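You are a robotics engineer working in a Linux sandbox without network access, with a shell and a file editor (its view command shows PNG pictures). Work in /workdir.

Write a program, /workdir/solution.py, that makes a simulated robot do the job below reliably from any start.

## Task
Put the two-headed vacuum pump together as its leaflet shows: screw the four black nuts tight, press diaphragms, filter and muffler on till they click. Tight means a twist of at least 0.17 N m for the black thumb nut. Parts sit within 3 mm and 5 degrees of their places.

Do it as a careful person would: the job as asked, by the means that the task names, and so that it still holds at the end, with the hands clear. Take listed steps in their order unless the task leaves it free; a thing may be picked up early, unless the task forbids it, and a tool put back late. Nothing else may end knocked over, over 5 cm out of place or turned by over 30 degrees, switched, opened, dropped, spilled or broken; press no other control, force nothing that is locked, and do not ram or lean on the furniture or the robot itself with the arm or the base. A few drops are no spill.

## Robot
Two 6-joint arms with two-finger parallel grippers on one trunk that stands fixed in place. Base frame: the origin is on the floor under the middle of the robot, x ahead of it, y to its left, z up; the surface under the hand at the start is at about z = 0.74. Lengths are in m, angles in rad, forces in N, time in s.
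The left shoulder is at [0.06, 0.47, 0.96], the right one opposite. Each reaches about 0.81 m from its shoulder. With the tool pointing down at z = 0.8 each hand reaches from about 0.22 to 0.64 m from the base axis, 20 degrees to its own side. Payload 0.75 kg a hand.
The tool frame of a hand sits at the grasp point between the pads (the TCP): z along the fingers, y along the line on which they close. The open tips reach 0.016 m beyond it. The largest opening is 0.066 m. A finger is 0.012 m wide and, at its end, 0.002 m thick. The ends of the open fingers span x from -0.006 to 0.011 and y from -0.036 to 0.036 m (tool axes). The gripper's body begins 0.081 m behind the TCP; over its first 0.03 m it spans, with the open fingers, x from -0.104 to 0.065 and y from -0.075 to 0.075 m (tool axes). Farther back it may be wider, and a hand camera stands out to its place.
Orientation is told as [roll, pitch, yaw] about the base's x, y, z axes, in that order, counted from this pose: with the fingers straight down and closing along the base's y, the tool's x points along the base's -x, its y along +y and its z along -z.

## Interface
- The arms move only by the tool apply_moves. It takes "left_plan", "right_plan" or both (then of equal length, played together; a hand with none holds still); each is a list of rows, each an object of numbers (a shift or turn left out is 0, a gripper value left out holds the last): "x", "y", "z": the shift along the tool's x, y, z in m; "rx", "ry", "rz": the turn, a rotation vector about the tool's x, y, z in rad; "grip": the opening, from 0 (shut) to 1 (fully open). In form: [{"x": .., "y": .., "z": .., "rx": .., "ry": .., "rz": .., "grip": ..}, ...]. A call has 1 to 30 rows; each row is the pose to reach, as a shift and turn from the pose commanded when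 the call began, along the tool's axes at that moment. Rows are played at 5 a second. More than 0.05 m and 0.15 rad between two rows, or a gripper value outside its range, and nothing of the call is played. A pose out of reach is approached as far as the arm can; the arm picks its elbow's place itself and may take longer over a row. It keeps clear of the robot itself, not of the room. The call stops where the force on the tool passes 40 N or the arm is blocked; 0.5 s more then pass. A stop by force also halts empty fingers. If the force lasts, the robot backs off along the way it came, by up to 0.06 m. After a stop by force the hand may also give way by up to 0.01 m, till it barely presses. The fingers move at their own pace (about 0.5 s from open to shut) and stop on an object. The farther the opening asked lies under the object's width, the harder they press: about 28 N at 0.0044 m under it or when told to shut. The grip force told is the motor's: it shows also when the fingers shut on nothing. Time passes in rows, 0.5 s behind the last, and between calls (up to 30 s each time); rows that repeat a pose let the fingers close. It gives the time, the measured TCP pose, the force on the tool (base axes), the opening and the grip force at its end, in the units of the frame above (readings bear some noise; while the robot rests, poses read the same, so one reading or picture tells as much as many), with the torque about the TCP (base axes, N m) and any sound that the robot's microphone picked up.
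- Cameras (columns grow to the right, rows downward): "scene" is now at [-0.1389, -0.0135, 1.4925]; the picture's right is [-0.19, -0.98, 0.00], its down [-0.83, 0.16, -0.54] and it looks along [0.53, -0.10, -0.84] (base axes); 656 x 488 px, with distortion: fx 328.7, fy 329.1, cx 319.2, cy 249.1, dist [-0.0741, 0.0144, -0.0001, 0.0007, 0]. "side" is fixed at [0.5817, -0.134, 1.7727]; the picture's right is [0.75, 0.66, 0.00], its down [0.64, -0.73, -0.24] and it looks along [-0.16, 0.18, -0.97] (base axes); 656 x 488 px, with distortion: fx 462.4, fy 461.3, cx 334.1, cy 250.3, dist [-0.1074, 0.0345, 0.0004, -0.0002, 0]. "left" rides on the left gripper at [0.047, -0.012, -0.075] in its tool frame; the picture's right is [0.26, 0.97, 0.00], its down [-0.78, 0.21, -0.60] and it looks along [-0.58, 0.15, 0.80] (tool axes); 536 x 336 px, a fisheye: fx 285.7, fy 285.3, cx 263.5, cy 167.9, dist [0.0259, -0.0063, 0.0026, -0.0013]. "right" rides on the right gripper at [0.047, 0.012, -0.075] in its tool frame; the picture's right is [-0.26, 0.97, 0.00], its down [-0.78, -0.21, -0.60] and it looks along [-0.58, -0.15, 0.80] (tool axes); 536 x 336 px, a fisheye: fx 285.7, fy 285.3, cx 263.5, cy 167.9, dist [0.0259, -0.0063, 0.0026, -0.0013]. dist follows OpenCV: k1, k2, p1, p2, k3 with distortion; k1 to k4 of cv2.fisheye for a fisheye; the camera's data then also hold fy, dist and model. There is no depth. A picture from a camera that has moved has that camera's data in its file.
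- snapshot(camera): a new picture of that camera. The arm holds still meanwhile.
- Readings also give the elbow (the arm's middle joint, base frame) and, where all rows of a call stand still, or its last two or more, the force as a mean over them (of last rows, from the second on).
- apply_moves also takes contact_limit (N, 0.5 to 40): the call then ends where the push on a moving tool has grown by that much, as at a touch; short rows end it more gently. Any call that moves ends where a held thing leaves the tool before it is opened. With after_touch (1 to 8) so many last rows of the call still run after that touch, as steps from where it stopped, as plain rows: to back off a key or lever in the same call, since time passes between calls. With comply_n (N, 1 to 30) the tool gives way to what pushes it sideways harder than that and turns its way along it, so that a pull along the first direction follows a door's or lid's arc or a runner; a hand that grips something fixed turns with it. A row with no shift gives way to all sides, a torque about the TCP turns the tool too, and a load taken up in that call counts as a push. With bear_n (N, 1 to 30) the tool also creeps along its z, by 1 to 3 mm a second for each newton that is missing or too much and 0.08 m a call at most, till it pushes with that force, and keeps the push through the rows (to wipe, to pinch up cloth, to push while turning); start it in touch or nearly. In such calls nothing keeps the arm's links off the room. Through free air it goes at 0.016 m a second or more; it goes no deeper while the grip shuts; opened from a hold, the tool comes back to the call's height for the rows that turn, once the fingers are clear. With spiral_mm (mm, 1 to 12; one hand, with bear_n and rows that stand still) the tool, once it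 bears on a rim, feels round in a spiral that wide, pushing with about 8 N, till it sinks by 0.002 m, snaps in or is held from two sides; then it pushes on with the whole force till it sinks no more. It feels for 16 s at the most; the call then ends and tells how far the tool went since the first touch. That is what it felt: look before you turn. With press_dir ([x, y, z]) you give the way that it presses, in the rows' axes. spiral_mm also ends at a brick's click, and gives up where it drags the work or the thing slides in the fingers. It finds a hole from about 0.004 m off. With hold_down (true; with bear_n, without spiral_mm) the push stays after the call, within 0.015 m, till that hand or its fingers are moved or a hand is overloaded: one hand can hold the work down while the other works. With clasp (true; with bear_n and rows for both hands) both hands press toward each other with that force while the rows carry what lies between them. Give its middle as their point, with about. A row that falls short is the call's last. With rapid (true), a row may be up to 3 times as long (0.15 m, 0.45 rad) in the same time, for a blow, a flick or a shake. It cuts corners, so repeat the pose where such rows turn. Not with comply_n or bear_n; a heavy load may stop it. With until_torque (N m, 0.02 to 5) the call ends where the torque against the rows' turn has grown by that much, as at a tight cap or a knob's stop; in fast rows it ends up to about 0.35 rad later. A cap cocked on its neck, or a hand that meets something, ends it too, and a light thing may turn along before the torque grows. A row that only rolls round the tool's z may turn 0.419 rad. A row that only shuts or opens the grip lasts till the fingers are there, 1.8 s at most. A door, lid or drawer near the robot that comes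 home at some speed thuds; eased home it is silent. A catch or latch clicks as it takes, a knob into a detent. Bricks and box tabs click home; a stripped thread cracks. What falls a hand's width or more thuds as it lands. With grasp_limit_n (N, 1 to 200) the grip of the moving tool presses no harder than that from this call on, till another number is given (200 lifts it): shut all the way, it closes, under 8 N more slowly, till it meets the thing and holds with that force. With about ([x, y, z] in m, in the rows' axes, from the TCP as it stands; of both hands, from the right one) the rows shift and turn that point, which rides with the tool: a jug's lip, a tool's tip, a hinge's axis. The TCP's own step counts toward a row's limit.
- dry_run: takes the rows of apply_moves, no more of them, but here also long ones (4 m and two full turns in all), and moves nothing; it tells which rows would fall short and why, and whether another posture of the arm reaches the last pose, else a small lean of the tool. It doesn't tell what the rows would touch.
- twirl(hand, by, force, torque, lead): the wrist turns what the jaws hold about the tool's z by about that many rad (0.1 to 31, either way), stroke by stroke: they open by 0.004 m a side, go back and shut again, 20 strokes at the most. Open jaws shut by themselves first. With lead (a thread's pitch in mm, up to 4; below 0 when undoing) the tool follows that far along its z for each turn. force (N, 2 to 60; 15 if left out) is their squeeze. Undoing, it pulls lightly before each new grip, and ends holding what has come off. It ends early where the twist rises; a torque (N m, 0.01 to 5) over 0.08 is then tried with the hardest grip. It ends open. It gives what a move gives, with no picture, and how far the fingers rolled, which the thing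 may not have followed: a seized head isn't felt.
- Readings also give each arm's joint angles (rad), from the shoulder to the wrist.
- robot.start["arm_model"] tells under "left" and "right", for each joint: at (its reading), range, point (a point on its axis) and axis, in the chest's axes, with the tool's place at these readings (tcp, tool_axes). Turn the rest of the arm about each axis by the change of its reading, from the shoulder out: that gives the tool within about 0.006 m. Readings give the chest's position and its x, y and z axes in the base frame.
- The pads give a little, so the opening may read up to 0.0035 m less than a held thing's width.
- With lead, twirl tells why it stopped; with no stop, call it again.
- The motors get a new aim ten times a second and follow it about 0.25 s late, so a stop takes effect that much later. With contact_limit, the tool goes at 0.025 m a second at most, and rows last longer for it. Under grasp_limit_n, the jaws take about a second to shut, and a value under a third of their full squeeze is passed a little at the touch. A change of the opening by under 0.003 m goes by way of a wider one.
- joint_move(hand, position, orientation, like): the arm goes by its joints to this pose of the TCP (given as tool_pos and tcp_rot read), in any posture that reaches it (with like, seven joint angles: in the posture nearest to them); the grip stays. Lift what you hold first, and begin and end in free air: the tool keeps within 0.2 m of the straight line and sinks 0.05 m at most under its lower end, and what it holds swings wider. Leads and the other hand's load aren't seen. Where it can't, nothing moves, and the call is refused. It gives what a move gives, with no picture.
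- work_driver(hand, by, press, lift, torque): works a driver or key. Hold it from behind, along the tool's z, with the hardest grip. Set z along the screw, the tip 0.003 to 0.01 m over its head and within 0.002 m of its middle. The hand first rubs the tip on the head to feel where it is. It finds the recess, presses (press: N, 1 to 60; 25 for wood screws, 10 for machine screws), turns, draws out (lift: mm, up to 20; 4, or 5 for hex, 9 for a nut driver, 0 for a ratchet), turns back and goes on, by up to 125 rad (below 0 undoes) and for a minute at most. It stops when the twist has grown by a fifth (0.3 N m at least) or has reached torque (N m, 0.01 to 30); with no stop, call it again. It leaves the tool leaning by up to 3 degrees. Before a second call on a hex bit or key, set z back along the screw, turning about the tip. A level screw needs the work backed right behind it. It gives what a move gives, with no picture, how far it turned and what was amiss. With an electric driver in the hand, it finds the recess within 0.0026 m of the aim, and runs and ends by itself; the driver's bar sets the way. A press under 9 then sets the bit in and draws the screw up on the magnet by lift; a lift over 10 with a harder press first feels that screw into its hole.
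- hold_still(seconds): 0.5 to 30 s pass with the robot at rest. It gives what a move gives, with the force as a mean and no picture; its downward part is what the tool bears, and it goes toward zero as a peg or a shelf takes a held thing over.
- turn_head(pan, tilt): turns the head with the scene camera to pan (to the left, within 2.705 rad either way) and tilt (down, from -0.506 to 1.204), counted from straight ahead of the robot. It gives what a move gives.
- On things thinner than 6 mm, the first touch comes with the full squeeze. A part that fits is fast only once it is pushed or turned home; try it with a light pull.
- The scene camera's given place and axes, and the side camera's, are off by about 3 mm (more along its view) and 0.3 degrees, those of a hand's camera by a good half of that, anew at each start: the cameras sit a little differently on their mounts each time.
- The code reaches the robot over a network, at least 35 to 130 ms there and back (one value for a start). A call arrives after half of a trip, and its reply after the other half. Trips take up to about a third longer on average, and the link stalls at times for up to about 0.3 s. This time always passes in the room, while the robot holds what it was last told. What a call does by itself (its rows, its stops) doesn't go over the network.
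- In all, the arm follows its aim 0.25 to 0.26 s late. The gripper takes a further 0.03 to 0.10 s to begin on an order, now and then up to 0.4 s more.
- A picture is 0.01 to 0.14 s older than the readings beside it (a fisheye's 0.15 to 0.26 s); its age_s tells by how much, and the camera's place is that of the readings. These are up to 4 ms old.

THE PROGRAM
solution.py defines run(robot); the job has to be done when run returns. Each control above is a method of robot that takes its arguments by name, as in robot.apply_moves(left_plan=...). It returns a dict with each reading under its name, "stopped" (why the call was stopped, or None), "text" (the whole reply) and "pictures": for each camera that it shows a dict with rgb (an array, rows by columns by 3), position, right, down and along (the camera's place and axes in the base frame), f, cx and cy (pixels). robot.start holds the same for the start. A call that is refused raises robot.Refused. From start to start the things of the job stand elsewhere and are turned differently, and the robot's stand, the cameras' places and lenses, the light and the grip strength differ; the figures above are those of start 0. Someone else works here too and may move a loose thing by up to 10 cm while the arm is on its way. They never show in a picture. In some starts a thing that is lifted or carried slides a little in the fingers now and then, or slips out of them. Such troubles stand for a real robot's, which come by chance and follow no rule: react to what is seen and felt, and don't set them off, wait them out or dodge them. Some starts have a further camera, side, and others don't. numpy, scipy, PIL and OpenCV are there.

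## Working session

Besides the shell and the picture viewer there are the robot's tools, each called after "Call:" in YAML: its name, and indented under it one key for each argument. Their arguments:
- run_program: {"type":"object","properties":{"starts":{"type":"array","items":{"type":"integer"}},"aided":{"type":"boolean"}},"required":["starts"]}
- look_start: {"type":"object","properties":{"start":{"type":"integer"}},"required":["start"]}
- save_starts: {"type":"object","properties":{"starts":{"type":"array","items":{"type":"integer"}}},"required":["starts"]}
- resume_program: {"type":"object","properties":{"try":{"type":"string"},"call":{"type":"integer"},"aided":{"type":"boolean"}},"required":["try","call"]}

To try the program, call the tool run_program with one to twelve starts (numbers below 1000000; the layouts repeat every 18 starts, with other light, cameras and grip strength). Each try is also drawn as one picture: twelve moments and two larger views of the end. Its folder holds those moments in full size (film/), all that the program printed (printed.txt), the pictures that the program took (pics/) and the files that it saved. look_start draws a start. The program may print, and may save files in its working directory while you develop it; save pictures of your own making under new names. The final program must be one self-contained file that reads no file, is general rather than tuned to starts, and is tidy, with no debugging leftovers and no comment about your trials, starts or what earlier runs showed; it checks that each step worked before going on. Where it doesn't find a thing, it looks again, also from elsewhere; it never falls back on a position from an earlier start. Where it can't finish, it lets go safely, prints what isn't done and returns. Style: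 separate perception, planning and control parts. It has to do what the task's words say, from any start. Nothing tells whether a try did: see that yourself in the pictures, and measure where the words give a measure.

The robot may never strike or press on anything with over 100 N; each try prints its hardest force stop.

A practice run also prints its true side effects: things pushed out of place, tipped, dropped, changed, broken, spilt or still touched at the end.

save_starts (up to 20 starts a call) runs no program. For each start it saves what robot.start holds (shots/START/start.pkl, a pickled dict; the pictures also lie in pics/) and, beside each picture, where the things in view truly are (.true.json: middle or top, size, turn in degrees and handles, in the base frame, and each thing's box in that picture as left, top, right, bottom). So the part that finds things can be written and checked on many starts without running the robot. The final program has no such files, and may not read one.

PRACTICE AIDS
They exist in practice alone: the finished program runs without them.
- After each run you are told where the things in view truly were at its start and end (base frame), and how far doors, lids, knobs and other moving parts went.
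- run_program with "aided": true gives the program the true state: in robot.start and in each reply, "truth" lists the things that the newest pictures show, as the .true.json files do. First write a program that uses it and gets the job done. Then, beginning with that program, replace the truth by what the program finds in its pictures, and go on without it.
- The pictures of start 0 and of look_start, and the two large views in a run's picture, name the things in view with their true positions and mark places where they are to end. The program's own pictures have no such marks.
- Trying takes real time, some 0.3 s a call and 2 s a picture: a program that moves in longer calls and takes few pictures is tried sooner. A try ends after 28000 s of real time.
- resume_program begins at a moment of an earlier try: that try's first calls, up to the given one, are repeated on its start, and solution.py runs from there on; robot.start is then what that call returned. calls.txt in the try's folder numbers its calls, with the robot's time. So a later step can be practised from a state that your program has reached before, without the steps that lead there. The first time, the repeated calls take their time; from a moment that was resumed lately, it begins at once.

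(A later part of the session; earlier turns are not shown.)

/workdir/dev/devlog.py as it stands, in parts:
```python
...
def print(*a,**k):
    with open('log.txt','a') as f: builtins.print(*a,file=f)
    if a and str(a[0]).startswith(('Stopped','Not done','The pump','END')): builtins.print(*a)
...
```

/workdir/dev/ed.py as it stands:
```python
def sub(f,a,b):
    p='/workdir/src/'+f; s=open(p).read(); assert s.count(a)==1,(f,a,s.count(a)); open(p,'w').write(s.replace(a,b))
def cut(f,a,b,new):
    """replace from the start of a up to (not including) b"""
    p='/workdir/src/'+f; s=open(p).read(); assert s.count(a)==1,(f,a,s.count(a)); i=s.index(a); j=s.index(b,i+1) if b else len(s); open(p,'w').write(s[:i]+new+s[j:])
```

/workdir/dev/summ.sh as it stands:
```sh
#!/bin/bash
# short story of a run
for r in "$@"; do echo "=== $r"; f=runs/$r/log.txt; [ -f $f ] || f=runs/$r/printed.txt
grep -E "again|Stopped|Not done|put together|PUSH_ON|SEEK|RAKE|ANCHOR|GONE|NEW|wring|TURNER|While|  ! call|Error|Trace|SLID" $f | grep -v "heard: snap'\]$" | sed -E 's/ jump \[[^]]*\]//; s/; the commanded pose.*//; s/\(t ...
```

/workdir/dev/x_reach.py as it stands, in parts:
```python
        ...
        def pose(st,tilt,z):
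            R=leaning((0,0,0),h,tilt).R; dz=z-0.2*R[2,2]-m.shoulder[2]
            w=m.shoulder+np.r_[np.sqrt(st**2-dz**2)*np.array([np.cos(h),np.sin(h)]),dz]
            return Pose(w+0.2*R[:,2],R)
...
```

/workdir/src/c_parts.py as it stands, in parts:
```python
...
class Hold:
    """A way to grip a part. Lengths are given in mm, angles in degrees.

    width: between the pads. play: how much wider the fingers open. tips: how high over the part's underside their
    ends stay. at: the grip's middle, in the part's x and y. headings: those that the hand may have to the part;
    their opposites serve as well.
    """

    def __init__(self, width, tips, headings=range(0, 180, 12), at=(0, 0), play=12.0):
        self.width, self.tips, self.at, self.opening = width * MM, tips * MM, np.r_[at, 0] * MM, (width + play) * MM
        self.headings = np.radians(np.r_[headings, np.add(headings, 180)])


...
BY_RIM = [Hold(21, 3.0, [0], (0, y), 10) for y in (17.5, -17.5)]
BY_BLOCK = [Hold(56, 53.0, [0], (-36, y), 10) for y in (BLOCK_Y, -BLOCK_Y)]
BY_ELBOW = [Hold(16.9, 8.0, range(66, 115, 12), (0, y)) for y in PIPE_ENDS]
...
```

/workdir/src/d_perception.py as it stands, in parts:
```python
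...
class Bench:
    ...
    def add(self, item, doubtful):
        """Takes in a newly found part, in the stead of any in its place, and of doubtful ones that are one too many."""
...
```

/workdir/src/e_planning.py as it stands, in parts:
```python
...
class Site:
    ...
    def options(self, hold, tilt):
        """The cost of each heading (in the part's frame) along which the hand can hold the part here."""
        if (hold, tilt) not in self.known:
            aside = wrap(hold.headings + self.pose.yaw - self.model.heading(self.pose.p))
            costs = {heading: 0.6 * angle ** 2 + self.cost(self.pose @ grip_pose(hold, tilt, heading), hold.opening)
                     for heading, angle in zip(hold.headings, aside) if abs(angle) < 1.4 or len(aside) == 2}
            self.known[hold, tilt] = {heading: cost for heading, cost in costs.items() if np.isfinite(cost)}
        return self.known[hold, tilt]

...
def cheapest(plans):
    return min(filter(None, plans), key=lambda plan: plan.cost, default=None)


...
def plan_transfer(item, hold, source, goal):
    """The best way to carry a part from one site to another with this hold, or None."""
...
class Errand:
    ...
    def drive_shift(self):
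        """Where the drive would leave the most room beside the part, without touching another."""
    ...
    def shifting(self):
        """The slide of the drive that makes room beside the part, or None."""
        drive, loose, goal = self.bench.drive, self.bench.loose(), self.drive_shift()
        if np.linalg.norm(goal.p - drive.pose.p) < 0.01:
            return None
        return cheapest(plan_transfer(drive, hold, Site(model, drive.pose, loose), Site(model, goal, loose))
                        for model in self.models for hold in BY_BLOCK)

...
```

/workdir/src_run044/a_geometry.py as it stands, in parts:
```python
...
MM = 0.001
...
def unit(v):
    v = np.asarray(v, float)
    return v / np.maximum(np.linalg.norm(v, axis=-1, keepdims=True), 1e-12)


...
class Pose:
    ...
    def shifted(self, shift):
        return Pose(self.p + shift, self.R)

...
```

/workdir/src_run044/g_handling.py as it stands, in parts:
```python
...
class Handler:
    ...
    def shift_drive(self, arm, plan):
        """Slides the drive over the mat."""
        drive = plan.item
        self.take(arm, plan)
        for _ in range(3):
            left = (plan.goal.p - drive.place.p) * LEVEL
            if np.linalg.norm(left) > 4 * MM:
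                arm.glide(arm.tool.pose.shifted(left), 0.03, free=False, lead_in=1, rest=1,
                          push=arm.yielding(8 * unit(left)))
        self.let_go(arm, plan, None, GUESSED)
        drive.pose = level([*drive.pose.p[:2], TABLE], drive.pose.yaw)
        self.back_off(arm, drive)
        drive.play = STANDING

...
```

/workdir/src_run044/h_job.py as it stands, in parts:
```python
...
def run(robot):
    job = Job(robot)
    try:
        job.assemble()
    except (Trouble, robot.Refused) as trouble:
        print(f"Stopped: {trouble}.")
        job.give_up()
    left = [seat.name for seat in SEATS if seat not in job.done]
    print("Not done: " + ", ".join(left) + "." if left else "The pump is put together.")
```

View /workdir/runs/046_start18/film.png

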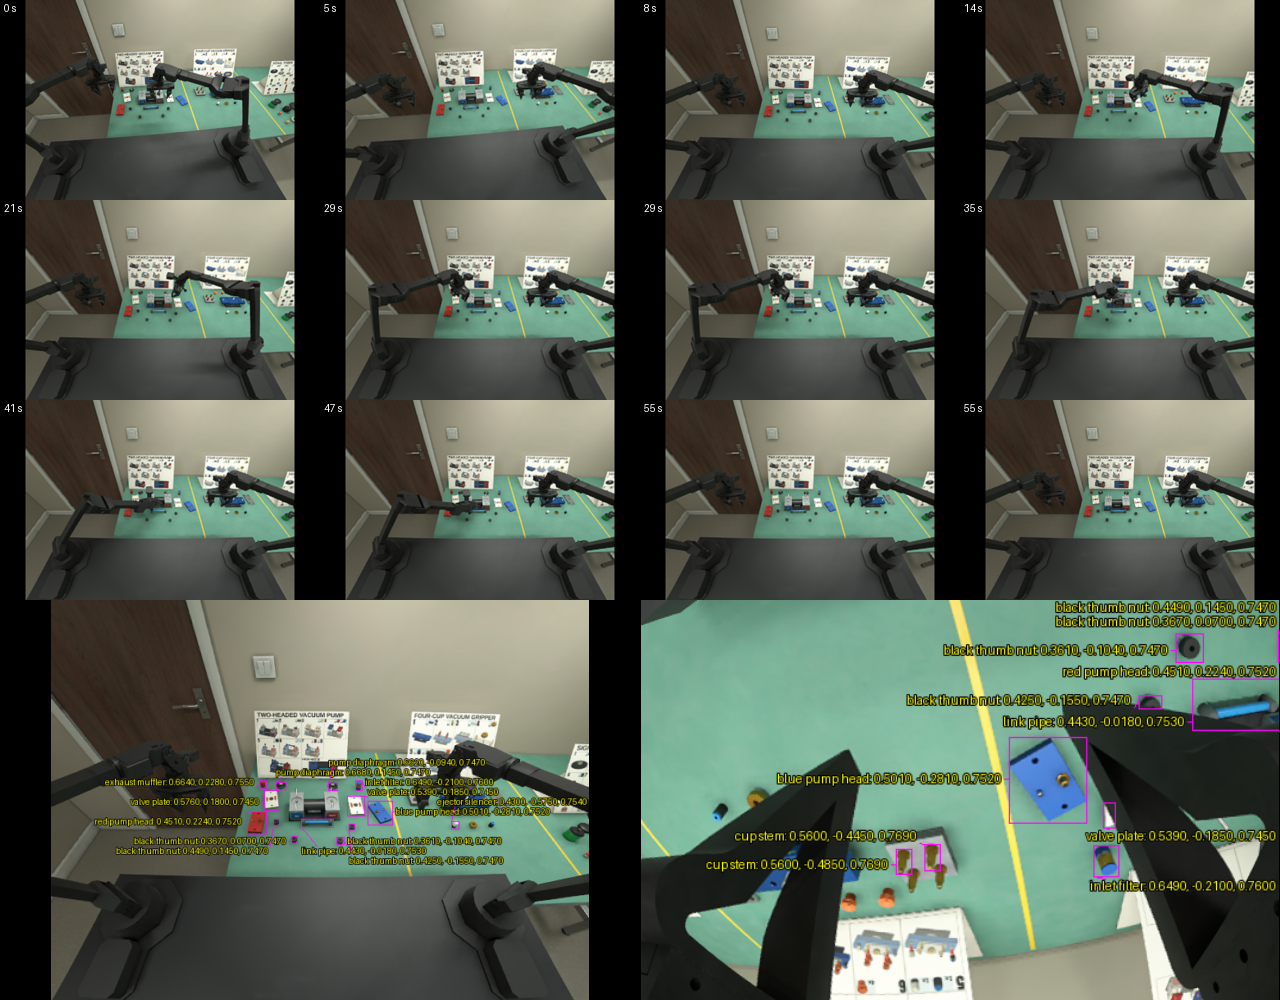

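```bash
cd /workdir; cat > /tmp/e2.py <<'EOF'
exec(open('/workdir/dev/ed.py').read())
f='c_parts.py'
sub(f,"    their opposites serve as well.\n","    their opposites serve as well. tilt: the least lean of the hand; a steep one bends the arm, which then pulls better.\n")
sub(f,', play=12.0):',', play=12.0, tilt=0.0):')
sub(f,'self.headings = np.radians(np.r_[headings, np.add(headings, 180)])','self.headings, self.tilt = np.radians(np.r_[headings, np.add(headings, 180)]), np.radians(tilt)')
sub(f,'Hold(56, 53.0, [0], (-36, y), 10)','Hold(56, 53.0, [0], (-36, y), 10, 45)')
f='e_planning.py'
sub(f,'''                     for heading, angle in zip(hold.headings, aside) if abs(angle) < 1.4 or len(aside) == 2}''',
'''                     for heading, angle in zip(hold.headings, aside)
                     if tilt >= hold.tilt and (abs(angle) < 1.4 or len(aside) == 2)}''')
cut(f,'        """The slide of the drive that makes room beside the part, or None."""','        return cheapest(plan_transfer(drive','''        """A short slide of the drive that makes room beside the part, or None."""
        drive, loose = self.bench.drive, self.bench.loose()
        way = self.drive_shift().p - drive.pose.p
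        if np.linalg.norm(way) < 0.01:
            return None
        goal = drive.pose.shifted(min(np.linalg.norm(way), 0.02) * unit(way))
''')
f='g_handling.py'
sub(f,'if np.linalg.norm(left) > 4 * MM:','if np.linalg.norm(left) > 4 * MM and not arm.stopped:')
f='h_job.py'
sub(f,'''    except (Trouble, robot.Refused) as trouble:
        print(f"Stopped''','''    except (Trouble, robot.Refused, np.linalg.LinAlgError, cv2.error) as trouble:
        print(f"Stopped''')
EOF
python3 /tmp/e2.py; awk 'length>120' src/*.py; export OMP_NUM_THREADS=1 OPENBLAS_NUM_THREADS=1; time python3 dev/t11.py 0 10 13 9 2>&1 | cut -c1-250; cat dev/t21.py
```

```text
0 SHIFT[-18.   9.] r-diaR26 r-heaL9 r-heaR10 r-pipR31 r-mufL9 57s
10 SHIFT[-15.   5.] diaR17 r-heaL10 r-heaR11 r-pipL19 r-mufL8 64s
13 SHIFT[-15.  10.] diaR10 r-plaL19 r-heaL12 r-heaR24 r-pipL21 filR10 r-mufL11 64s
9 diaR18 r-heaL11 r-heaR15 pipR13 filR11 r-mufL11 59s
# offline: any part moved by 4-10 cm at the moment of its fetch
exec(open('/workdir/dev/sim.py').read())
from multiprocessing import Pool
import copy
def layout(n):
    b,models=bench_of(n); out=[]; rng=np.random.default_rng(n+100*int(sys.argv[1]))
    for si,seat in enumerate(SEATS):
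        place=b.drive.pose(seat.pose.p*[1,3,1])
        parts=sorted(b.loose([seat.kind]),key=lambda i:np.linalg.norm(i.place.p-place))
        if not parts: continue
        it=parts[0]; state={i:dict(vars(i)) for i in b.items}
        for k in range(3 if seat.kind in (FILTER,MUFFLER) else 1 if seat.kind is NUT else 2):
            p0=it.pose
            for _ in range(200):
                h=rng.uniform(0,2*np.pi); d=rng.uniform(.045,.1)*np.array([np.cos(h),np.sin(h),0]); it.pose=p0.shifted(d)
                pts=p0(hull_points(it.shape,8))
                if free(b,it) and leeway(pts+.2*d,.8*d,b.others(it))>0 and it.pose.p[0]>.27: break
            where=(it.pose.p[:2]*1e3).round(); t0=time.time()
            s=play(b,models,[seat] if seat.kind is not DIAPHRAGM else SEATS[si:2])
            print(n,seat.name,(p0.p[:2]*1e3).round(),where,*s,f'{time.time()-t0:.0f}s',flush=True)
            for i,v in state.items(): vars(i).update(v)
        play(b,models,[seat])
if __name__=='__main__':
    with Pool(2) as P: list(P.imap(layout,range(18)))
real	2m3.574s
user	3m59.245s
sys	0m1.598s
```

```bash
cd /workdir; cat > /tmp/e3.py <<'EOF'
exec(open('/workdir/dev/ed.py').read())
cut('e_planning.py','        """A short slide of the drive','        return cheapest(plan_transfer(drive','''        """The slide of the drive that makes room beside the part, or None."""
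        drive, loose, goal = self.bench.drive, self.bench.loose(), self.drive_shift()
        if np.linalg.norm(goal.p - drive.pose.p) < 0.01:
            return None
''')
EOF
python3 /tmp/e3.py; awk 'length>120' src/*.py; python3 dev/build.py devlog.py; rm -rf src_run047; cp -r src src_run047; python3 -c "print([(n,n%18) for n in (172,175,180,190,193,198,181,182,183,184,185,189)])"
```

```text
[(172, 10), (175, 13), (180, 0), (190, 10), (193, 13), (198, 0), (181, 1), (182, 2), (183, 3), (184, 4), (185, 5), (189, 9)]
```

Call:
run_program:
  starts: [172,175,180,181,182,183,184,185,189,190,193,198]
  aided: true

```text
start 172: the program ran to its end; ended at 1541 s after 838 calls; force stops 0; side effects: none; picture: runs/047_start172/film.png
truly, at the start (base frame, m): valve plate middle [0.55, 0.144, 0.745], turned -88.0 degrees; blue pump head middle [0.58, -0.322, 0.752], turned -121.0 degrees; valve plate middle [0.525, -0.192, 0.745], turned -87.0 degrees; red pump head middle [0.531, 0.235, 0.752], turned -79.0 degrees; link pipe middle [0.434, -0.031, 0.753], turned -68.0 degrees; pump diaphragm middle [0.655, 0.157, 0.747], turned -98.0 degrees; black thumb nut middle [0.377, 0.088, 0.747], turned -95.0 degrees; black thumb nut middle [0.308, 0.01, 0.747], turned -52.0 degrees; pump diaphragm middle [0.648, -0.097, 0.747], turned -96.0 degrees; black thumb nut middle [0.364, -0.028, 0.747], turned -112.0 degrees; black thumb nut middle [0.411, -0.232, 0.747], turned -106.0 degrees; inlet filter middle [0.735, -0.266, 0.76], turned -95.0 degrees; exhaust muffler middle [0.632, 0.268, 0.755], turned -82.0 degrees; pump drive middle [0.54, -0.025, 0.79], turned -90.0 degrees
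truly, at the end (base frame, m): valve plate middle [0.524, 0.05, 0.811], turned -89.0 degrees; blue pump head middle [0.524, 0.05, 0.828], turned -89.0 degrees; valve plate middle [0.526, -0.088, 0.811], turned -90.0 degrees; red pump head middle [0.525, -0.09, 0.828], turned -89.0 degrees; link pipe middle [0.525, -0.02, 0.841], turned 90.0 degrees; pump diaphragm middle [0.525, 0.051, 0.808], turned -116.0 degrees; black thumb nut middle [0.565, 0.051, 0.835], turned -176.0 degrees; black thumb nut middle [0.486, -0.089, 0.835], turned -101.0 degrees; pump diaphragm middle [0.526, -0.089, 0.808], turned -84.0 degrees; black thumb nut middle [0.485, 0.051, 0.835], turned -136.0 degrees; black thumb nut middle [0.566, -0.089, 0.835], turned -112.0 degrees; inlet filter middle [0.524, 0.066, 0.851], turned -77.0 degrees; exhaust muffler middle [0.525, -0.106, 0.847], turned -140.0 degrees; ejector silencer middle [0.43, -0.575, 0.754], turned -90.0 degrees; cup stem middle [0.56, -0.445, 0.769], turned 90.0 degrees; cup stem middle [0.56, -0.485, 0.769], turned 90.0 degrees
The pump is put together.
END calls 838 t 1541.1 cpu 148.510962081

start 175: the program ran to its end; ended at 1414 s after 811 calls; force stops 0; side effects: none; picture: runs/047_start175/film.png
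truly, at the start (base frame, m): valve plate middle [0.531, 0.133, 0.745], turned -88.0 degrees; blue pump head middle [0.543, -0.291, 0.752], turned -120.0 degrees; valve plate middle [0.552, -0.193, 0.745], turned -83.0 degrees; red pump head middle [0.575, 0.224, 0.752], turned -102.0 degrees; link pipe middle [0.442, -0.018, 0.753], turned -75.0 degrees; pump diaphragm middle [0.642, 0.139, 0.747], turned -74.0 degrees; black thumb nut middle [0.339, -0.028, 0.747], turned -80.0 degrees; black thumb nut middle [0.326, 0.066, 0.747], turned -106.0 degrees; pump diaphragm middle [0.633, -0.103, 0.747], turned -92.0 degrees; black thumb nut middle [0.384, -0.145, 0.747], turned -105.0 degrees; black thumb nut middle [0.362, -0.084, 0.747], turned -84.0 degrees; inlet filter middle [0.662, -0.223, 0.76], turned -86.0 degrees; exhaust muffler middle [0.695, 0.259, 0.755], turned -93.0 degrees; pump drive middle [0.54, -0.025, 0.79], turned -90.0 degrees
truly, at the end (base frame, m): valve plate middle [0.526, 0.054, 0.811], turned -88.0 degrees; blue pump head middle [0.527, 0.053, 0.828], turned -88.0 degrees; valve plate middle [0.529, -0.086, 0.811], turned -88.0 degrees; red pump head middle [0.529, -0.087, 0.828], turned -88.0 degrees; link pipe middle [0.527, -0.017, 0.841], turned -89.0 degrees; pump diaphragm middle [0.526, 0.054, 0.808], turned -111.0 degrees; black thumb nut middle [0.486, 0.053, 0.835], turned -90.0 degrees; black thumb nut middle [0.566, 0.055, 0.835], turned -73.0 degrees; pump diaphragm middle [0.53, -0.086, 0.808], turned -86.0 degrees; black thumb nut middle [0.57, -0.085, 0.835], turned -87.0 degrees; black thumb nut middle [0.49, -0.087, 0.835], turned 177.0 degrees; inlet filter middle [0.526, 0.069, 0.851], turned -93.0 degrees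; exhaust muffler middle [0.529, -0.102, 0.847], turned -114.0 degrees; ejector silencer middle [0.43, -0.575, 0.754], turned -90.0 degrees; cup stem middle [0.56, -0.445, 0.769], turned 90.0 degrees; cup stem middle [0.56, -0.485, 0.769], turned 90.0 degrees
The pump is put together.
END calls 811 t 1414.5 cpu 124.394288057

start 180: the program ran to its end; ended at 1404 s after 789 calls; force stops 0; side effects: none; picture: runs/047_start180/film.png
truly, at the start (base frame, m): valve plate middle [0.576, 0.18, 0.745], turned -80.0 degrees; blue pump head middle [0.501, -0.281, 0.752], turned -69.0 degrees; valve plate middle [0.539, -0.185, 0.745], turned -87.0 degrees; red pump head middle [0.451, 0.224, 0.752], turned -92.0 degrees; link pipe middle [0.443, -0.018, 0.753], turned -90.0 degrees; pump diaphragm middle [0.668, 0.145, 0.747], turned -90.0 degrees; black thumb nut middle [0.367, 0.07, 0.747], turned -114.0 degrees; black thumb nut middle [0.449, 0.145, 0.747], turned -57.0 degrees; pump diaphragm middle [0.662, -0.094, 0.747], turned -116.0 degrees; black thumb nut middle [0.361, -0.104, 0.747], turned -77.0 degrees; black thumb nut middle [0.425, -0.155, 0.747], turned -90.0 degrees; inlet filter middle [0.649, -0.21, 0.76], turned -104.0 degrees; exhaust muffler middle [0.664, 0.228, 0.755], turned -58.0 degrees; pump drive middle [0.54, -0.025, 0.79], turned -90.0 degrees
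truly, at the end (base frame, m): valve plate middle [0.541, 0.078, 0.811], turned -98.0 degrees; blue pump head middle [0.541, 0.078, 0.828], turned -98.0 degrees; valve plate middle [0.521, -0.059, 0.811], turned -98.0 degrees; red pump head middle [0.52, -0.06, 0.828], turned -98.0 degrees; link pipe middle [0.53, 0.009, 0.841], turned -99.0 degrees; pump diaphragm middle [0.541, 0.079, 0.808], turned -134.0 degrees; black thumb nut middle [0.502, 0.085, 0.835], turned -163.0 degrees; black thumb nut middle [0.581, 0.073, 0.835], turned -70.0 degrees; pump diaphragm middle [0.521, -0.06, 0.808], turned -98.0 degrees; black thumb nut middle [0.482, -0.054, 0.835], turned -155.0 degrees; black thumb nut middle [0.561, -0.065, 0.835], turned -87.0 degrees; inlet filter middle [0.543, 0.094, 0.851], turned -60.0 degrees; exhaust muffler middle [0.518, -0.076, 0.847], turned -99.0 degrees; ejector silencer middle [0.43, -0.575, 0.754], turned -90.0 degrees; cup stem middle [0.56, -0.445, 0.769], turned 90.0 degrees; cup stem middle [0.56, -0.485, 0.769], turned 90.0 degrees
The pump is put together.
END calls 789 t 1403.5 cpu 123.957168246

start 181: the program ran to its end; ended at 1437 s after 833 calls; force stops 0; side effects: none; picture: runs/047_start181/film.png
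truly, at the start (base frame, m): valve plate middle [0.532, 0.132, 0.745], turned -92.0 degrees; blue pump head middle [0.51, -0.309, 0.752], turned -103.0 degrees; valve plate middle [0.535, -0.211, 0.745], turned -70.0 degrees; red pump head middle [0.534, 0.237, 0.752], turned -82.0 degrees; link pipe middle [0.405, -0.034, 0.753], turned -84.0 degrees; pump diaphragm middle [0.668, 0.112, 0.747], turned -74.0 degrees; black thumb nut middle [0.366, 0.068, 0.747], turned -98.0 degrees; black thumb nut middle [0.439, 0.155, 0.747], turned -99.0 degrees; pump diaphragm middle [0.65, -0.146, 0.747], turned -109.0 degrees; black thumb nut middle [0.353, -0.056, 0.747], turned -96.0 degrees; black thumb nut middle [0.325, -0.123, 0.747], turned -89.0 degrees; inlet filter middle [0.616, -0.333, 0.76], turned -118.0 degrees; exhaust muffler middle [0.625, 0.212, 0.755], turned -84.0 degrees; pump drive middle [0.54, -0.025, 0.79], turned -90.0 degrees
truly, at the end (base frame, m): valve plate middle [0.538, 0.044, 0.811], turned -90.0 degrees; blue pump head middle [0.537, 0.044, 0.828], turned -90.0 degrees; valve plate middle [0.537, -0.095, 0.811], turned -90.0 degrees; red pump head middle [0.536, -0.095, 0.828], turned -89.0 degrees; link pipe middle [0.536, -0.026, 0.841], turned -90.0 degrees; pump diaphragm middle [0.538, 0.045, 0.808], turned -113.0 degrees; black thumb nut middle [0.498, 0.045, 0.835], turned -155.0 degrees; black thumb nut middle [0.578, 0.044, 0.835], turned 177.0 degrees; pump diaphragm middle [0.537, -0.095, 0.808], turned -82.0 degrees; black thumb nut middle [0.497, -0.095, 0.835], turned -145.0 degrees; black thumb nut middle [0.577, -0.096, 0.835], turned 165.0 degrees; inlet filter middle [0.537, 0.06, 0.851], turned -125.0 degrees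; exhaust muffler middle [0.536, -0.111, 0.847], turned -135.0 degrees; ejector silencer middle [0.43, -0.575, 0.754], turned -90.0 degrees; cup stem middle [0.56, -0.445, 0.769], turned 90.0 degrees; cup stem middle [0.56, -0.485, 0.769], turned 90.0 degrees
The pump is put together.
END calls 833 t 1437.0 cpu 134.432870716

start 182: the program ran to its end; ended at 1385 s after 805 calls; force stops 0; side effects: none; picture: runs/047_start182/film.png
truly, at the start (base frame, m): valve plate middle [0.562, 0.126, 0.745], turned -87.0 degrees; blue pump head middle [0.536, -0.295, 0.752], turned -52.0 degrees; valve plate middle [0.559, -0.192, 0.745], turned -96.0 degrees; red pump head middle [0.555, 0.225, 0.752], turned -102.0 degrees; link pipe middle [0.419, -0.005, 0.753], turned -73.0 degrees; pump diaphragm middle [0.659, 0.138, 0.747], turned -66.0 degrees; black thumb nut middle [0.416, 0.098, 0.747], turned -106.0 degrees; black thumb nut middle [0.327, 0.085, 0.747], turned -85.0 degrees; pump diaphragm middle [0.658, -0.21, 0.747], turned -109.0 degrees; black thumb nut middle [0.35, -0.019, 0.747], turned -127.0 degrees; black thumb nut middle [0.416, -0.23, 0.747], turned -123.0 degrees; inlet filter middle [0.621, -0.306, 0.76], turned -91.0 degrees; exhaust muffler middle [0.699, 0.257, 0.755], turned -116.0 degrees; pump drive middle [0.54, -0.025, 0.79], turned -90.0 degrees
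truly, at the end (base frame, m): valve plate middle [0.54, 0.044, 0.811], turned -89.0 degrees; blue pump head middle [0.539, 0.043, 0.828], turned -89.0 degrees; valve plate middle [0.542, -0.095, 0.811], turned -89.0 degrees; red pump head middle [0.542, -0.096, 0.828], turned -88.0 degrees; link pipe middle [0.54, -0.026, 0.841], turned -89.0 degrees; pump diaphragm middle [0.54, 0.044, 0.808], turned -103.0 degrees; black thumb nut middle [0.58, 0.045, 0.835], turned -172.0 degrees; black thumb nut middle [0.5, 0.043, 0.835], turned -145.0 degrees; pump diaphragm middle [0.543, -0.096, 0.808], turned -118.0 degrees; black thumb nut middle [0.503, -0.097, 0.835], turned 177.0 degrees; black thumb nut middle [0.583, -0.095, 0.835], turned 164.0 degrees; inlet filter middle [0.539, 0.059, 0.851], turned -18.0 degrees; exhaust muffler middle [0.543, -0.112, 0.847], turned 164.0 degrees; ejector silencer middle [0.43, -0.575, 0.754], turned -90.0 degrees; cup stem middle [0.56, -0.445, 0.769], turned 90.0 degrees; cup stem middle [0.56, -0.485, 0.769], turned 90.0 degrees
The pump is put together.
END calls 805 t 1384.7 cpu 100.559896497

start 183: the program ran to its end; ended at 1387 s after 768 calls; force stops 0; side effects: none; picture: runs/047_start183/film.png
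truly, at the start (base frame, m): valve plate middle [0.566, 0.133, 0.745], turned -85.0 degrees; blue pump head middle [0.511, -0.325, 0.752], turned -103.0 degrees; valve plate middle [0.548, -0.225, 0.745], turned -104.0 degrees; red pump head middle [0.455, 0.22, 0.752], turned -86.0 degrees; link pipe middle [0.389, -0.008, 0.753], turned -78.0 degrees; pump diaphragm middle [0.661, 0.103, 0.747], turned -100.0 degrees; black thumb nut middle [0.478, 0.141, 0.747], turned -71.0 degrees; black thumb nut middle [0.376, 0.107, 0.747], turned -123.0 degrees; pump diaphragm middle [0.662, -0.206, 0.747], turned -78.0 degrees; black thumb nut middle [0.444, -0.098, 0.747], turned -70.0 degrees; black thumb nut middle [0.36, -0.14, 0.747], turned -120.0 degrees; inlet filter middle [0.63, -0.326, 0.76], turned -111.0 degrees; exhaust muffler middle [0.632, 0.251, 0.755], turned -84.0 degrees; pump drive middle [0.54, -0.025, 0.79], turned -90.0 degrees
truly, at the end (base frame, m): valve plate middle [0.54, 0.045, 0.811], turned -90.0 degrees; blue pump head middle [0.54, 0.044, 0.828], turned -90.0 degrees; valve plate middle [0.539, -0.095, 0.811], turned -90.0 degrees; red pump head middle [0.538, -0.096, 0.828], turned -89.0 degrees; link pipe middle [0.539, -0.026, 0.841], turned -91.0 degrees; pump diaphragm middle [0.539, 0.045, 0.808], turned -127.0 degrees; black thumb nut middle [0.579, 0.045, 0.835], turned -65.0 degrees; black thumb nut middle [0.499, 0.045, 0.835], turned 179.0 degrees; pump diaphragm middle [0.539, -0.095, 0.808], turned -30.0 degrees; black thumb nut middle [0.579, -0.095, 0.835], turned -95.0 degrees; black thumb nut middle [0.499, -0.095, 0.835], turned 171.0 degrees; inlet filter middle [0.54, 0.06, 0.851], turned -40.0 degrees; exhaust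 muffler middle [0.539, -0.112, 0.847], turned -126.0 degrees; cup stem middle [0.56, -0.445, 0.769], turned 90.0 degrees; ejector silencer middle [0.43, -0.575, 0.754], turned -90.0 degrees; cup stem middle [0.56, -0.485, 0.769], turned 90.0 degrees
The pump is put together.
END calls 768 t 1387.4 cpu 99.806132987

start 184: the program ran to its end; ended at 1401 s after 798 calls; force stops 0; side effects: none; picture: runs/047_start184/film.png
truly, at the start (base frame, m): valve plate middle [0.57, 0.174, 0.745], turned -106.0 degrees; blue pump head middle [0.543, -0.278, 0.752], turned -73.0 degrees; valve plate middle [0.56, -0.182, 0.745], turned -88.0 degrees; red pump head middle [0.438, 0.229, 0.752], turned -86.0 degrees; link pipe middle [0.418, -0.015, 0.753], turned -69.0 degrees; pump diaphragm middle [0.669, 0.166, 0.747], turned -85.0 degrees; black thumb nut middle [0.347, 0.034, 0.747], turned -73.0 degrees; black thumb nut middle [0.467, 0.116, 0.747], turned -69.0 degrees; pump diaphragm middle [0.659, -0.143, 0.747], turned -96.0 degrees; black thumb nut middle [0.436, -0.118, 0.747], turned -87.0 degrees; black thumb nut middle [0.377, -0.131, 0.747], turned -116.0 degrees; inlet filter middle [0.639, -0.254, 0.76], turned -68.0 degrees; exhaust muffler middle [0.681, 0.259, 0.755], turned -81.0 degrees; pump drive middle [0.54, -0.025, 0.79], turned -90.0 degrees
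truly, at the end (base frame, m): valve plate middle [0.538, 0.045, 0.811], turned -90.0 degrees; blue pump head middle [0.537, 0.044, 0.828], turned -90.0 degrees; valve plate middle [0.538, -0.095, 0.811], turned -89.0 degrees; red pump head middle [0.537, -0.095, 0.828], turned -89.0 degrees; link pipe middle [0.537, -0.026, 0.841], turned -90.0 degrees; pump diaphragm middle [0.538, 0.045, 0.808], turned -131.0 degrees; black thumb nut middle [0.498, 0.045, 0.835], turned -149.0 degrees; black thumb nut middle [0.578, 0.045, 0.835], turned -54.0 degrees; pump diaphragm middle [0.538, -0.095, 0.808], turned -72.0 degrees; black thumb nut middle [0.578, -0.095, 0.835], turned -148.0 degrees; black thumb nut middle [0.498, -0.095, 0.835], turned -156.0 degrees; inlet filter middle [0.537, 0.06, 0.851], turned -75.0 degrees; exhaust muffler middle [0.538, -0.111, 0.847], turned -100.0 degrees; ejector silencer middle [0.43, -0.575, 0.754], turned -90.0 degrees; cup stem middle [0.56, -0.445, 0.769], turned 90.0 degrees; cup stem middle [0.56, -0.485, 0.769], turned 90.0 degrees
The pump is put together.
END calls 798 t 1400.8 cpu 112.443082491

start 185: the program ran to its end; ended at 1465 s after 868 calls; force stops 0; side effects: none; picture: runs/047_start185/film.png
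truly, at the start (base frame, m): valve plate middle [0.536, 0.14, 0.745], turned -85.0 degrees; blue pump head middle [0.433, -0.279, 0.752], turned -80.0 degrees; valve plate middle [0.527, -0.176, 0.745], turned -92.0 degrees; red pump head middle [0.535, 0.225, 0.752], turned -102.0 degrees; link pipe middle [0.421, -0.041, 0.753], turned -99.0 degrees; pump diaphragm middle [0.628, 0.142, 0.747], turned -87.0 degrees; black thumb nut middle [0.372, 0.085, 0.747], turned -59.0 degrees; black thumb nut middle [0.43, 0.108, 0.747], turned -87.0 degrees; pump diaphragm middle [0.578, -0.283, 0.747], turned -107.0 degrees; black thumb nut middle [0.347, -0.022, 0.747], turned -113.0 degrees; black thumb nut middle [0.372, -0.153, 0.747], turned -111.0 degrees; inlet filter middle [0.549, -0.344, 0.76], turned -87.0 degrees; exhaust muffler middle [0.668, 0.212, 0.755], turned -89.0 degrees; pump drive middle [0.54, -0.025, 0.79], turned -90.0 degrees
truly, at the end (base frame, m): valve plate middle [0.539, 0.045, 0.811], turned -90.0 degrees; blue pump head middle [0.538, 0.044, 0.828], turned -89.0 degrees; valve plate middle [0.54, -0.095, 0.811], turned -90.0 degrees; red pump head middle [0.539, -0.096, 0.828], turned -89.0 degrees; link pipe middle [0.538, -0.026, 0.841], turned -90.0 degrees; pump diaphragm middle [0.539, 0.045, 0.808], turned -127.0 degrees; black thumb nut middle [0.499, 0.044, 0.835], turned -164.0 degrees; black thumb nut middle [0.579, 0.045, 0.835], turned 165.0 degrees; pump diaphragm middle [0.54, -0.095, 0.808], turned -92.0 degrees; black thumb nut middle [0.5, -0.096, 0.835], turned 132.0 degrees; black thumb nut middle [0.58, -0.095, 0.835], turned 161.0 degrees; inlet filter middle [0.538, 0.06, 0.851], turned -21.0 degrees; exhaust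 muffler middle [0.539, -0.112, 0.847], turned -108.0 degrees; ejector silencer middle [0.43, -0.575, 0.754], turned -90.0 degrees; cup stem middle [0.56, -0.445, 0.769], turned 90.0 degrees; cup stem middle [0.56, -0.485, 0.769], turned 90.0 degrees
The pump is put together.
END calls 868 t 1465.4 cpu 143.298784552

start 189: the program ran to its end; ended at 1336 s after 768 calls; force stops 0; side effects: none; picture: runs/047_start189/film.png
truly, at the start (base frame, m): valve plate middle [0.55, 0.146, 0.745], turned -85.0 degrees; blue pump head middle [0.52, -0.281, 0.752], turned -88.0 degrees; valve plate middle [0.522, -0.195, 0.745], turned -78.0 degrees; red pump head middle [0.46, 0.231, 0.752], turned -86.0 degrees; link pipe middle [0.394, -0.022, 0.753], turned -69.0 degrees; pump diaphragm middle [0.646, 0.119, 0.747], turned -116.0 degrees; black thumb nut middle [0.437, 0.089, 0.747], turned -89.0 degrees; black thumb nut middle [0.351, 0.084, 0.747], turned -104.0 degrees; pump diaphragm middle [0.649, -0.104, 0.747], turned -76.0 degrees; black thumb nut middle [0.417, -0.122, 0.747], turned -86.0 degrees; black thumb nut middle [0.409, -0.197, 0.747], turned -86.0 degrees; inlet filter middle [0.63, -0.18, 0.76], turned -75.0 degrees; exhaust muffler middle [0.684, 0.235, 0.755], turned -110.0 degrees; pump drive middle [0.54, -0.025, 0.79], turned -90.0 degrees
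truly, at the end (base frame, m): valve plate middle [0.54, 0.044, 0.811], turned -90.0 degrees; blue pump head middle [0.54, 0.044, 0.828], turned -90.0 degrees; valve plate middle [0.539, -0.094, 0.811], turned -90.0 degrees; red pump head middle [0.538, -0.095, 0.828], turned -89.0 degrees; link pipe middle [0.539, -0.026, 0.841], turned -91.0 degrees; pump diaphragm middle [0.539, 0.045, 0.808], turned -153.0 degrees; black thumb nut middle [0.579, 0.045, 0.835], turned -90.0 degrees; black thumb nut middle [0.499, 0.045, 0.835], turned -132.0 degrees; pump diaphragm middle [0.539, -0.095, 0.808], turned -66.0 degrees; black thumb nut middle [0.499, -0.095, 0.835], turned -129.0 degrees; black thumb nut middle [0.579, -0.095, 0.835], turned -65.0 degrees; inlet filter middle [0.54, 0.06, 0.851], turned -95.0 degrees; exhaust muffler middle [0.539, -0.111, 0.847], turned 171.0 degrees; ejector silencer middle [0.43, -0.575, 0.754], turned -90.0 degrees; cup stem middle [0.56, -0.445, 0.769], turned 90.0 degrees; cup stem middle [0.56, -0.485, 0.769], turned 90.0 degrees
The pump is put together.
END calls 768 t 1336.1 cpu 103.679692443

start 190: the program ran to its end; ended at 1407 s after 795 calls; force stops 0; side effects: none; picture: runs/047_start190/film.png
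truly, at the start (base frame, m): valve plate middle [0.55, 0.144, 0.745], turned -88.0 degrees; blue pump head middle [0.58, -0.322, 0.752], turned -121.0 degrees; valve plate middle [0.525, -0.192, 0.745], turned -87.0 degrees; red pump head middle [0.531, 0.235, 0.752], turned -79.0 degrees; link pipe middle [0.434, -0.031, 0.753], turned -68.0 degrees; pump diaphragm middle [0.655, 0.157, 0.747], turned -98.0 degrees; black thumb nut middle [0.377, 0.088, 0.747], turned -95.0 degrees; black thumb nut middle [0.308, 0.01, 0.747], turned -52.0 degrees; pump diaphragm middle [0.648, -0.097, 0.747], turned -96.0 degrees; black thumb nut middle [0.364, -0.028, 0.747], turned -112.0 degrees; black thumb nut middle [0.411, -0.232, 0.747], turned -106.0 degrees; inlet filter middle [0.735, -0.266, 0.76], turned -95.0 degrees; exhaust muffler middle [0.632, 0.268, 0.755], turned -82.0 degrees; pump drive middle [0.54, -0.025, 0.79], turned -90.0 degrees
truly, at the end (base frame, m): valve plate middle [0.526, 0.049, 0.811], turned -88.0 degrees; blue pump head middle [0.526, 0.049, 0.828], turned -88.0 degrees; valve plate middle [0.53, -0.091, 0.811], turned -88.0 degrees; red pump head middle [0.53, -0.091, 0.828], turned -88.0 degrees; link pipe middle [0.528, -0.021, 0.841], turned 92.0 degrees; pump diaphragm middle [0.527, 0.049, 0.808], turned -136.0 degrees; black thumb nut middle [0.567, 0.051, 0.835], turned -172.0 degrees; black thumb nut middle [0.491, -0.092, 0.835], turned -111.0 degrees; pump diaphragm middle [0.531, -0.091, 0.808], turned -82.0 degrees; black thumb nut middle [0.487, 0.048, 0.835], turned -137.0 degrees; black thumb nut middle [0.571, -0.089, 0.835], turned -108.0 degrees; inlet filter middle [0.526, 0.065, 0.851], turned -50.0 degrees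; exhaust muffler middle [0.531, -0.107, 0.847], turned -139.0 degrees; ejector silencer middle [0.43, -0.575, 0.754], turned -90.0 degrees; cup stem middle [0.56, -0.445, 0.769], turned 90.0 degrees; cup stem middle [0.56, -0.485, 0.769], turned 90.0 degrees
The pump is put together.
END calls 795 t 1406.7 cpu 125.848887758

start 193: the program ran to its end; ended at 1417 s after 795 calls; force stops 1, the hardest at 40 N; side effects: none; picture: runs/047_start193/film.png
truly, at the start (base frame, m): valve plate middle [0.531, 0.133, 0.745], turned -88.0 degrees; blue pump head middle [0.543, -0.291, 0.752], turned -120.0 degrees; valve plate middle [0.552, -0.193, 0.745], turned -83.0 degrees; red pump head middle [0.575, 0.224, 0.752], turned -102.0 degrees; link pipe middle [0.442, -0.018, 0.753], turned -75.0 degrees; pump diaphragm middle [0.642, 0.139, 0.747], turned -74.0 degrees; black thumb nut middle [0.339, -0.028, 0.747], turned -80.0 degrees; black thumb nut middle [0.326, 0.066, 0.747], turned -106.0 degrees; pump diaphragm middle [0.633, -0.103, 0.747], turned -92.0 degrees; black thumb nut middle [0.384, -0.145, 0.747], turned -105.0 degrees; black thumb nut middle [0.362, -0.084, 0.747], turned -84.0 degrees; inlet filter middle [0.662, -0.223, 0.76], turned -86.0 degrees; exhaust muffler middle [0.695, 0.259, 0.755], turned -93.0 degrees; pump drive middle [0.54, -0.025, 0.79], turned -90.0 degrees
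truly, at the end (base frame, m): valve plate middle [0.532, 0.05, 0.811], turned -90.0 degrees; blue pump head middle [0.532, 0.05, 0.828], turned -90.0 degrees; valve plate middle [0.531, -0.089, 0.811], turned -89.0 degrees; red pump head middle [0.531, -0.089, 0.828], turned -89.0 degrees; link pipe middle [0.531, -0.02, 0.841], turned -91.0 degrees; pump diaphragm middle [0.531, 0.051, 0.808], turned -114.0 degrees; black thumb nut middle [0.491, 0.051, 0.835], turned -105.0 degrees; black thumb nut middle [0.571, 0.051, 0.835], turned -77.0 degrees; pump diaphragm middle [0.531, -0.089, 0.808], turned -89.0 degrees; black thumb nut middle [0.571, -0.089, 0.835], turned -105.0 degrees; black thumb nut middle [0.491, -0.089, 0.835], turned -131.0 degrees; inlet filter middle [0.532, 0.066, 0.851], turned -94.0 degrees; exhaust muffler middle [0.531, -0.105, 0.847], turned -116.0 degrees; ejector silencer middle [0.43, -0.575, 0.754], turned -90.0 degrees; cup stem middle [0.56, -0.445, 0.769], turned 90.0 degrees; cup stem middle [0.56, -0.485, 0.769], turned 90.0 degrees
The pump is put together.
END calls 795 t 1417.0 cpu 131.680519918

start 198: the program ran to its end; ended at 1683 s after 891 calls; force stops 2, the hardest at 40 N; side effects: none; picture: runs/047_start198/film.png
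truly, at the start (base frame, m): valve plate middle [0.576, 0.18, 0.745], turned -80.0 degrees; blue pump head middle [0.501, -0.281, 0.752], turned -69.0 degrees; valve plate middle [0.539, -0.185, 0.745], turned -87.0 degrees; red pump head middle [0.451, 0.224, 0.752], turned -92.0 degrees; link pipe middle [0.443, -0.018, 0.753], turned -90.0 degrees; pump diaphragm middle [0.668, 0.145, 0.747], turned -90.0 degrees; black thumb nut middle [0.367, 0.07, 0.747], turned -114.0 degrees; black thumb nut middle [0.449, 0.145, 0.747], turned -57.0 degrees; pump diaphragm middle [0.662, -0.094, 0.747], turned -116.0 degrees; black thumb nut middle [0.361, -0.104, 0.747], turned -77.0 degrees; black thumb nut middle [0.425, -0.155, 0.747], turned -90.0 degrees; inlet filter middle [0.649, -0.21, 0.76], turned -104.0 degrees; exhaust muffler middle [0.664, 0.228, 0.755], turned -58.0 degrees; pump drive middle [0.54, -0.025, 0.79], turned -90.0 degrees
truly, at the end (base frame, m): valve plate middle [0.535, 0.071, 0.811], turned -96.0 degrees; blue pump head middle [0.535, 0.071, 0.828], turned -96.0 degrees; valve plate middle [0.52, -0.069, 0.811], turned -96.0 degrees; red pump head middle [0.52, -0.068, 0.828], turned -95.0 degrees; link pipe middle [0.527, 0.001, 0.841], turned -96.0 degrees; pump diaphragm middle [0.535, 0.071, 0.808], turned -139.0 degrees; black thumb nut middle [0.495, 0.075, 0.835], turned -139.0 degrees; black thumb nut middle [0.575, 0.066, 0.835], turned -65.0 degrees; pump diaphragm middle [0.521, -0.069, 0.808], turned -94.0 degrees; black thumb nut middle [0.481, -0.064, 0.835], turned -121.0 degrees; black thumb nut middle [0.56, -0.073, 0.835], turned -83.0 degrees; inlet filter middle [0.536, 0.087, 0.851], turned -56.0 degrees; exhaust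 muffler middle [0.518, -0.084, 0.847], turned -131.0 degrees; ejector silencer middle [0.43, -0.575, 0.754], turned -90.0 degrees; cup stem middle [0.56, -0.445, 0.769], turned 90.0 degrees; cup stem middle [0.56, -0.485, 0.769], turned 90.0 degrees
The pump is put together.
END calls 891 t 1682.6 cpu 187.286687594
```

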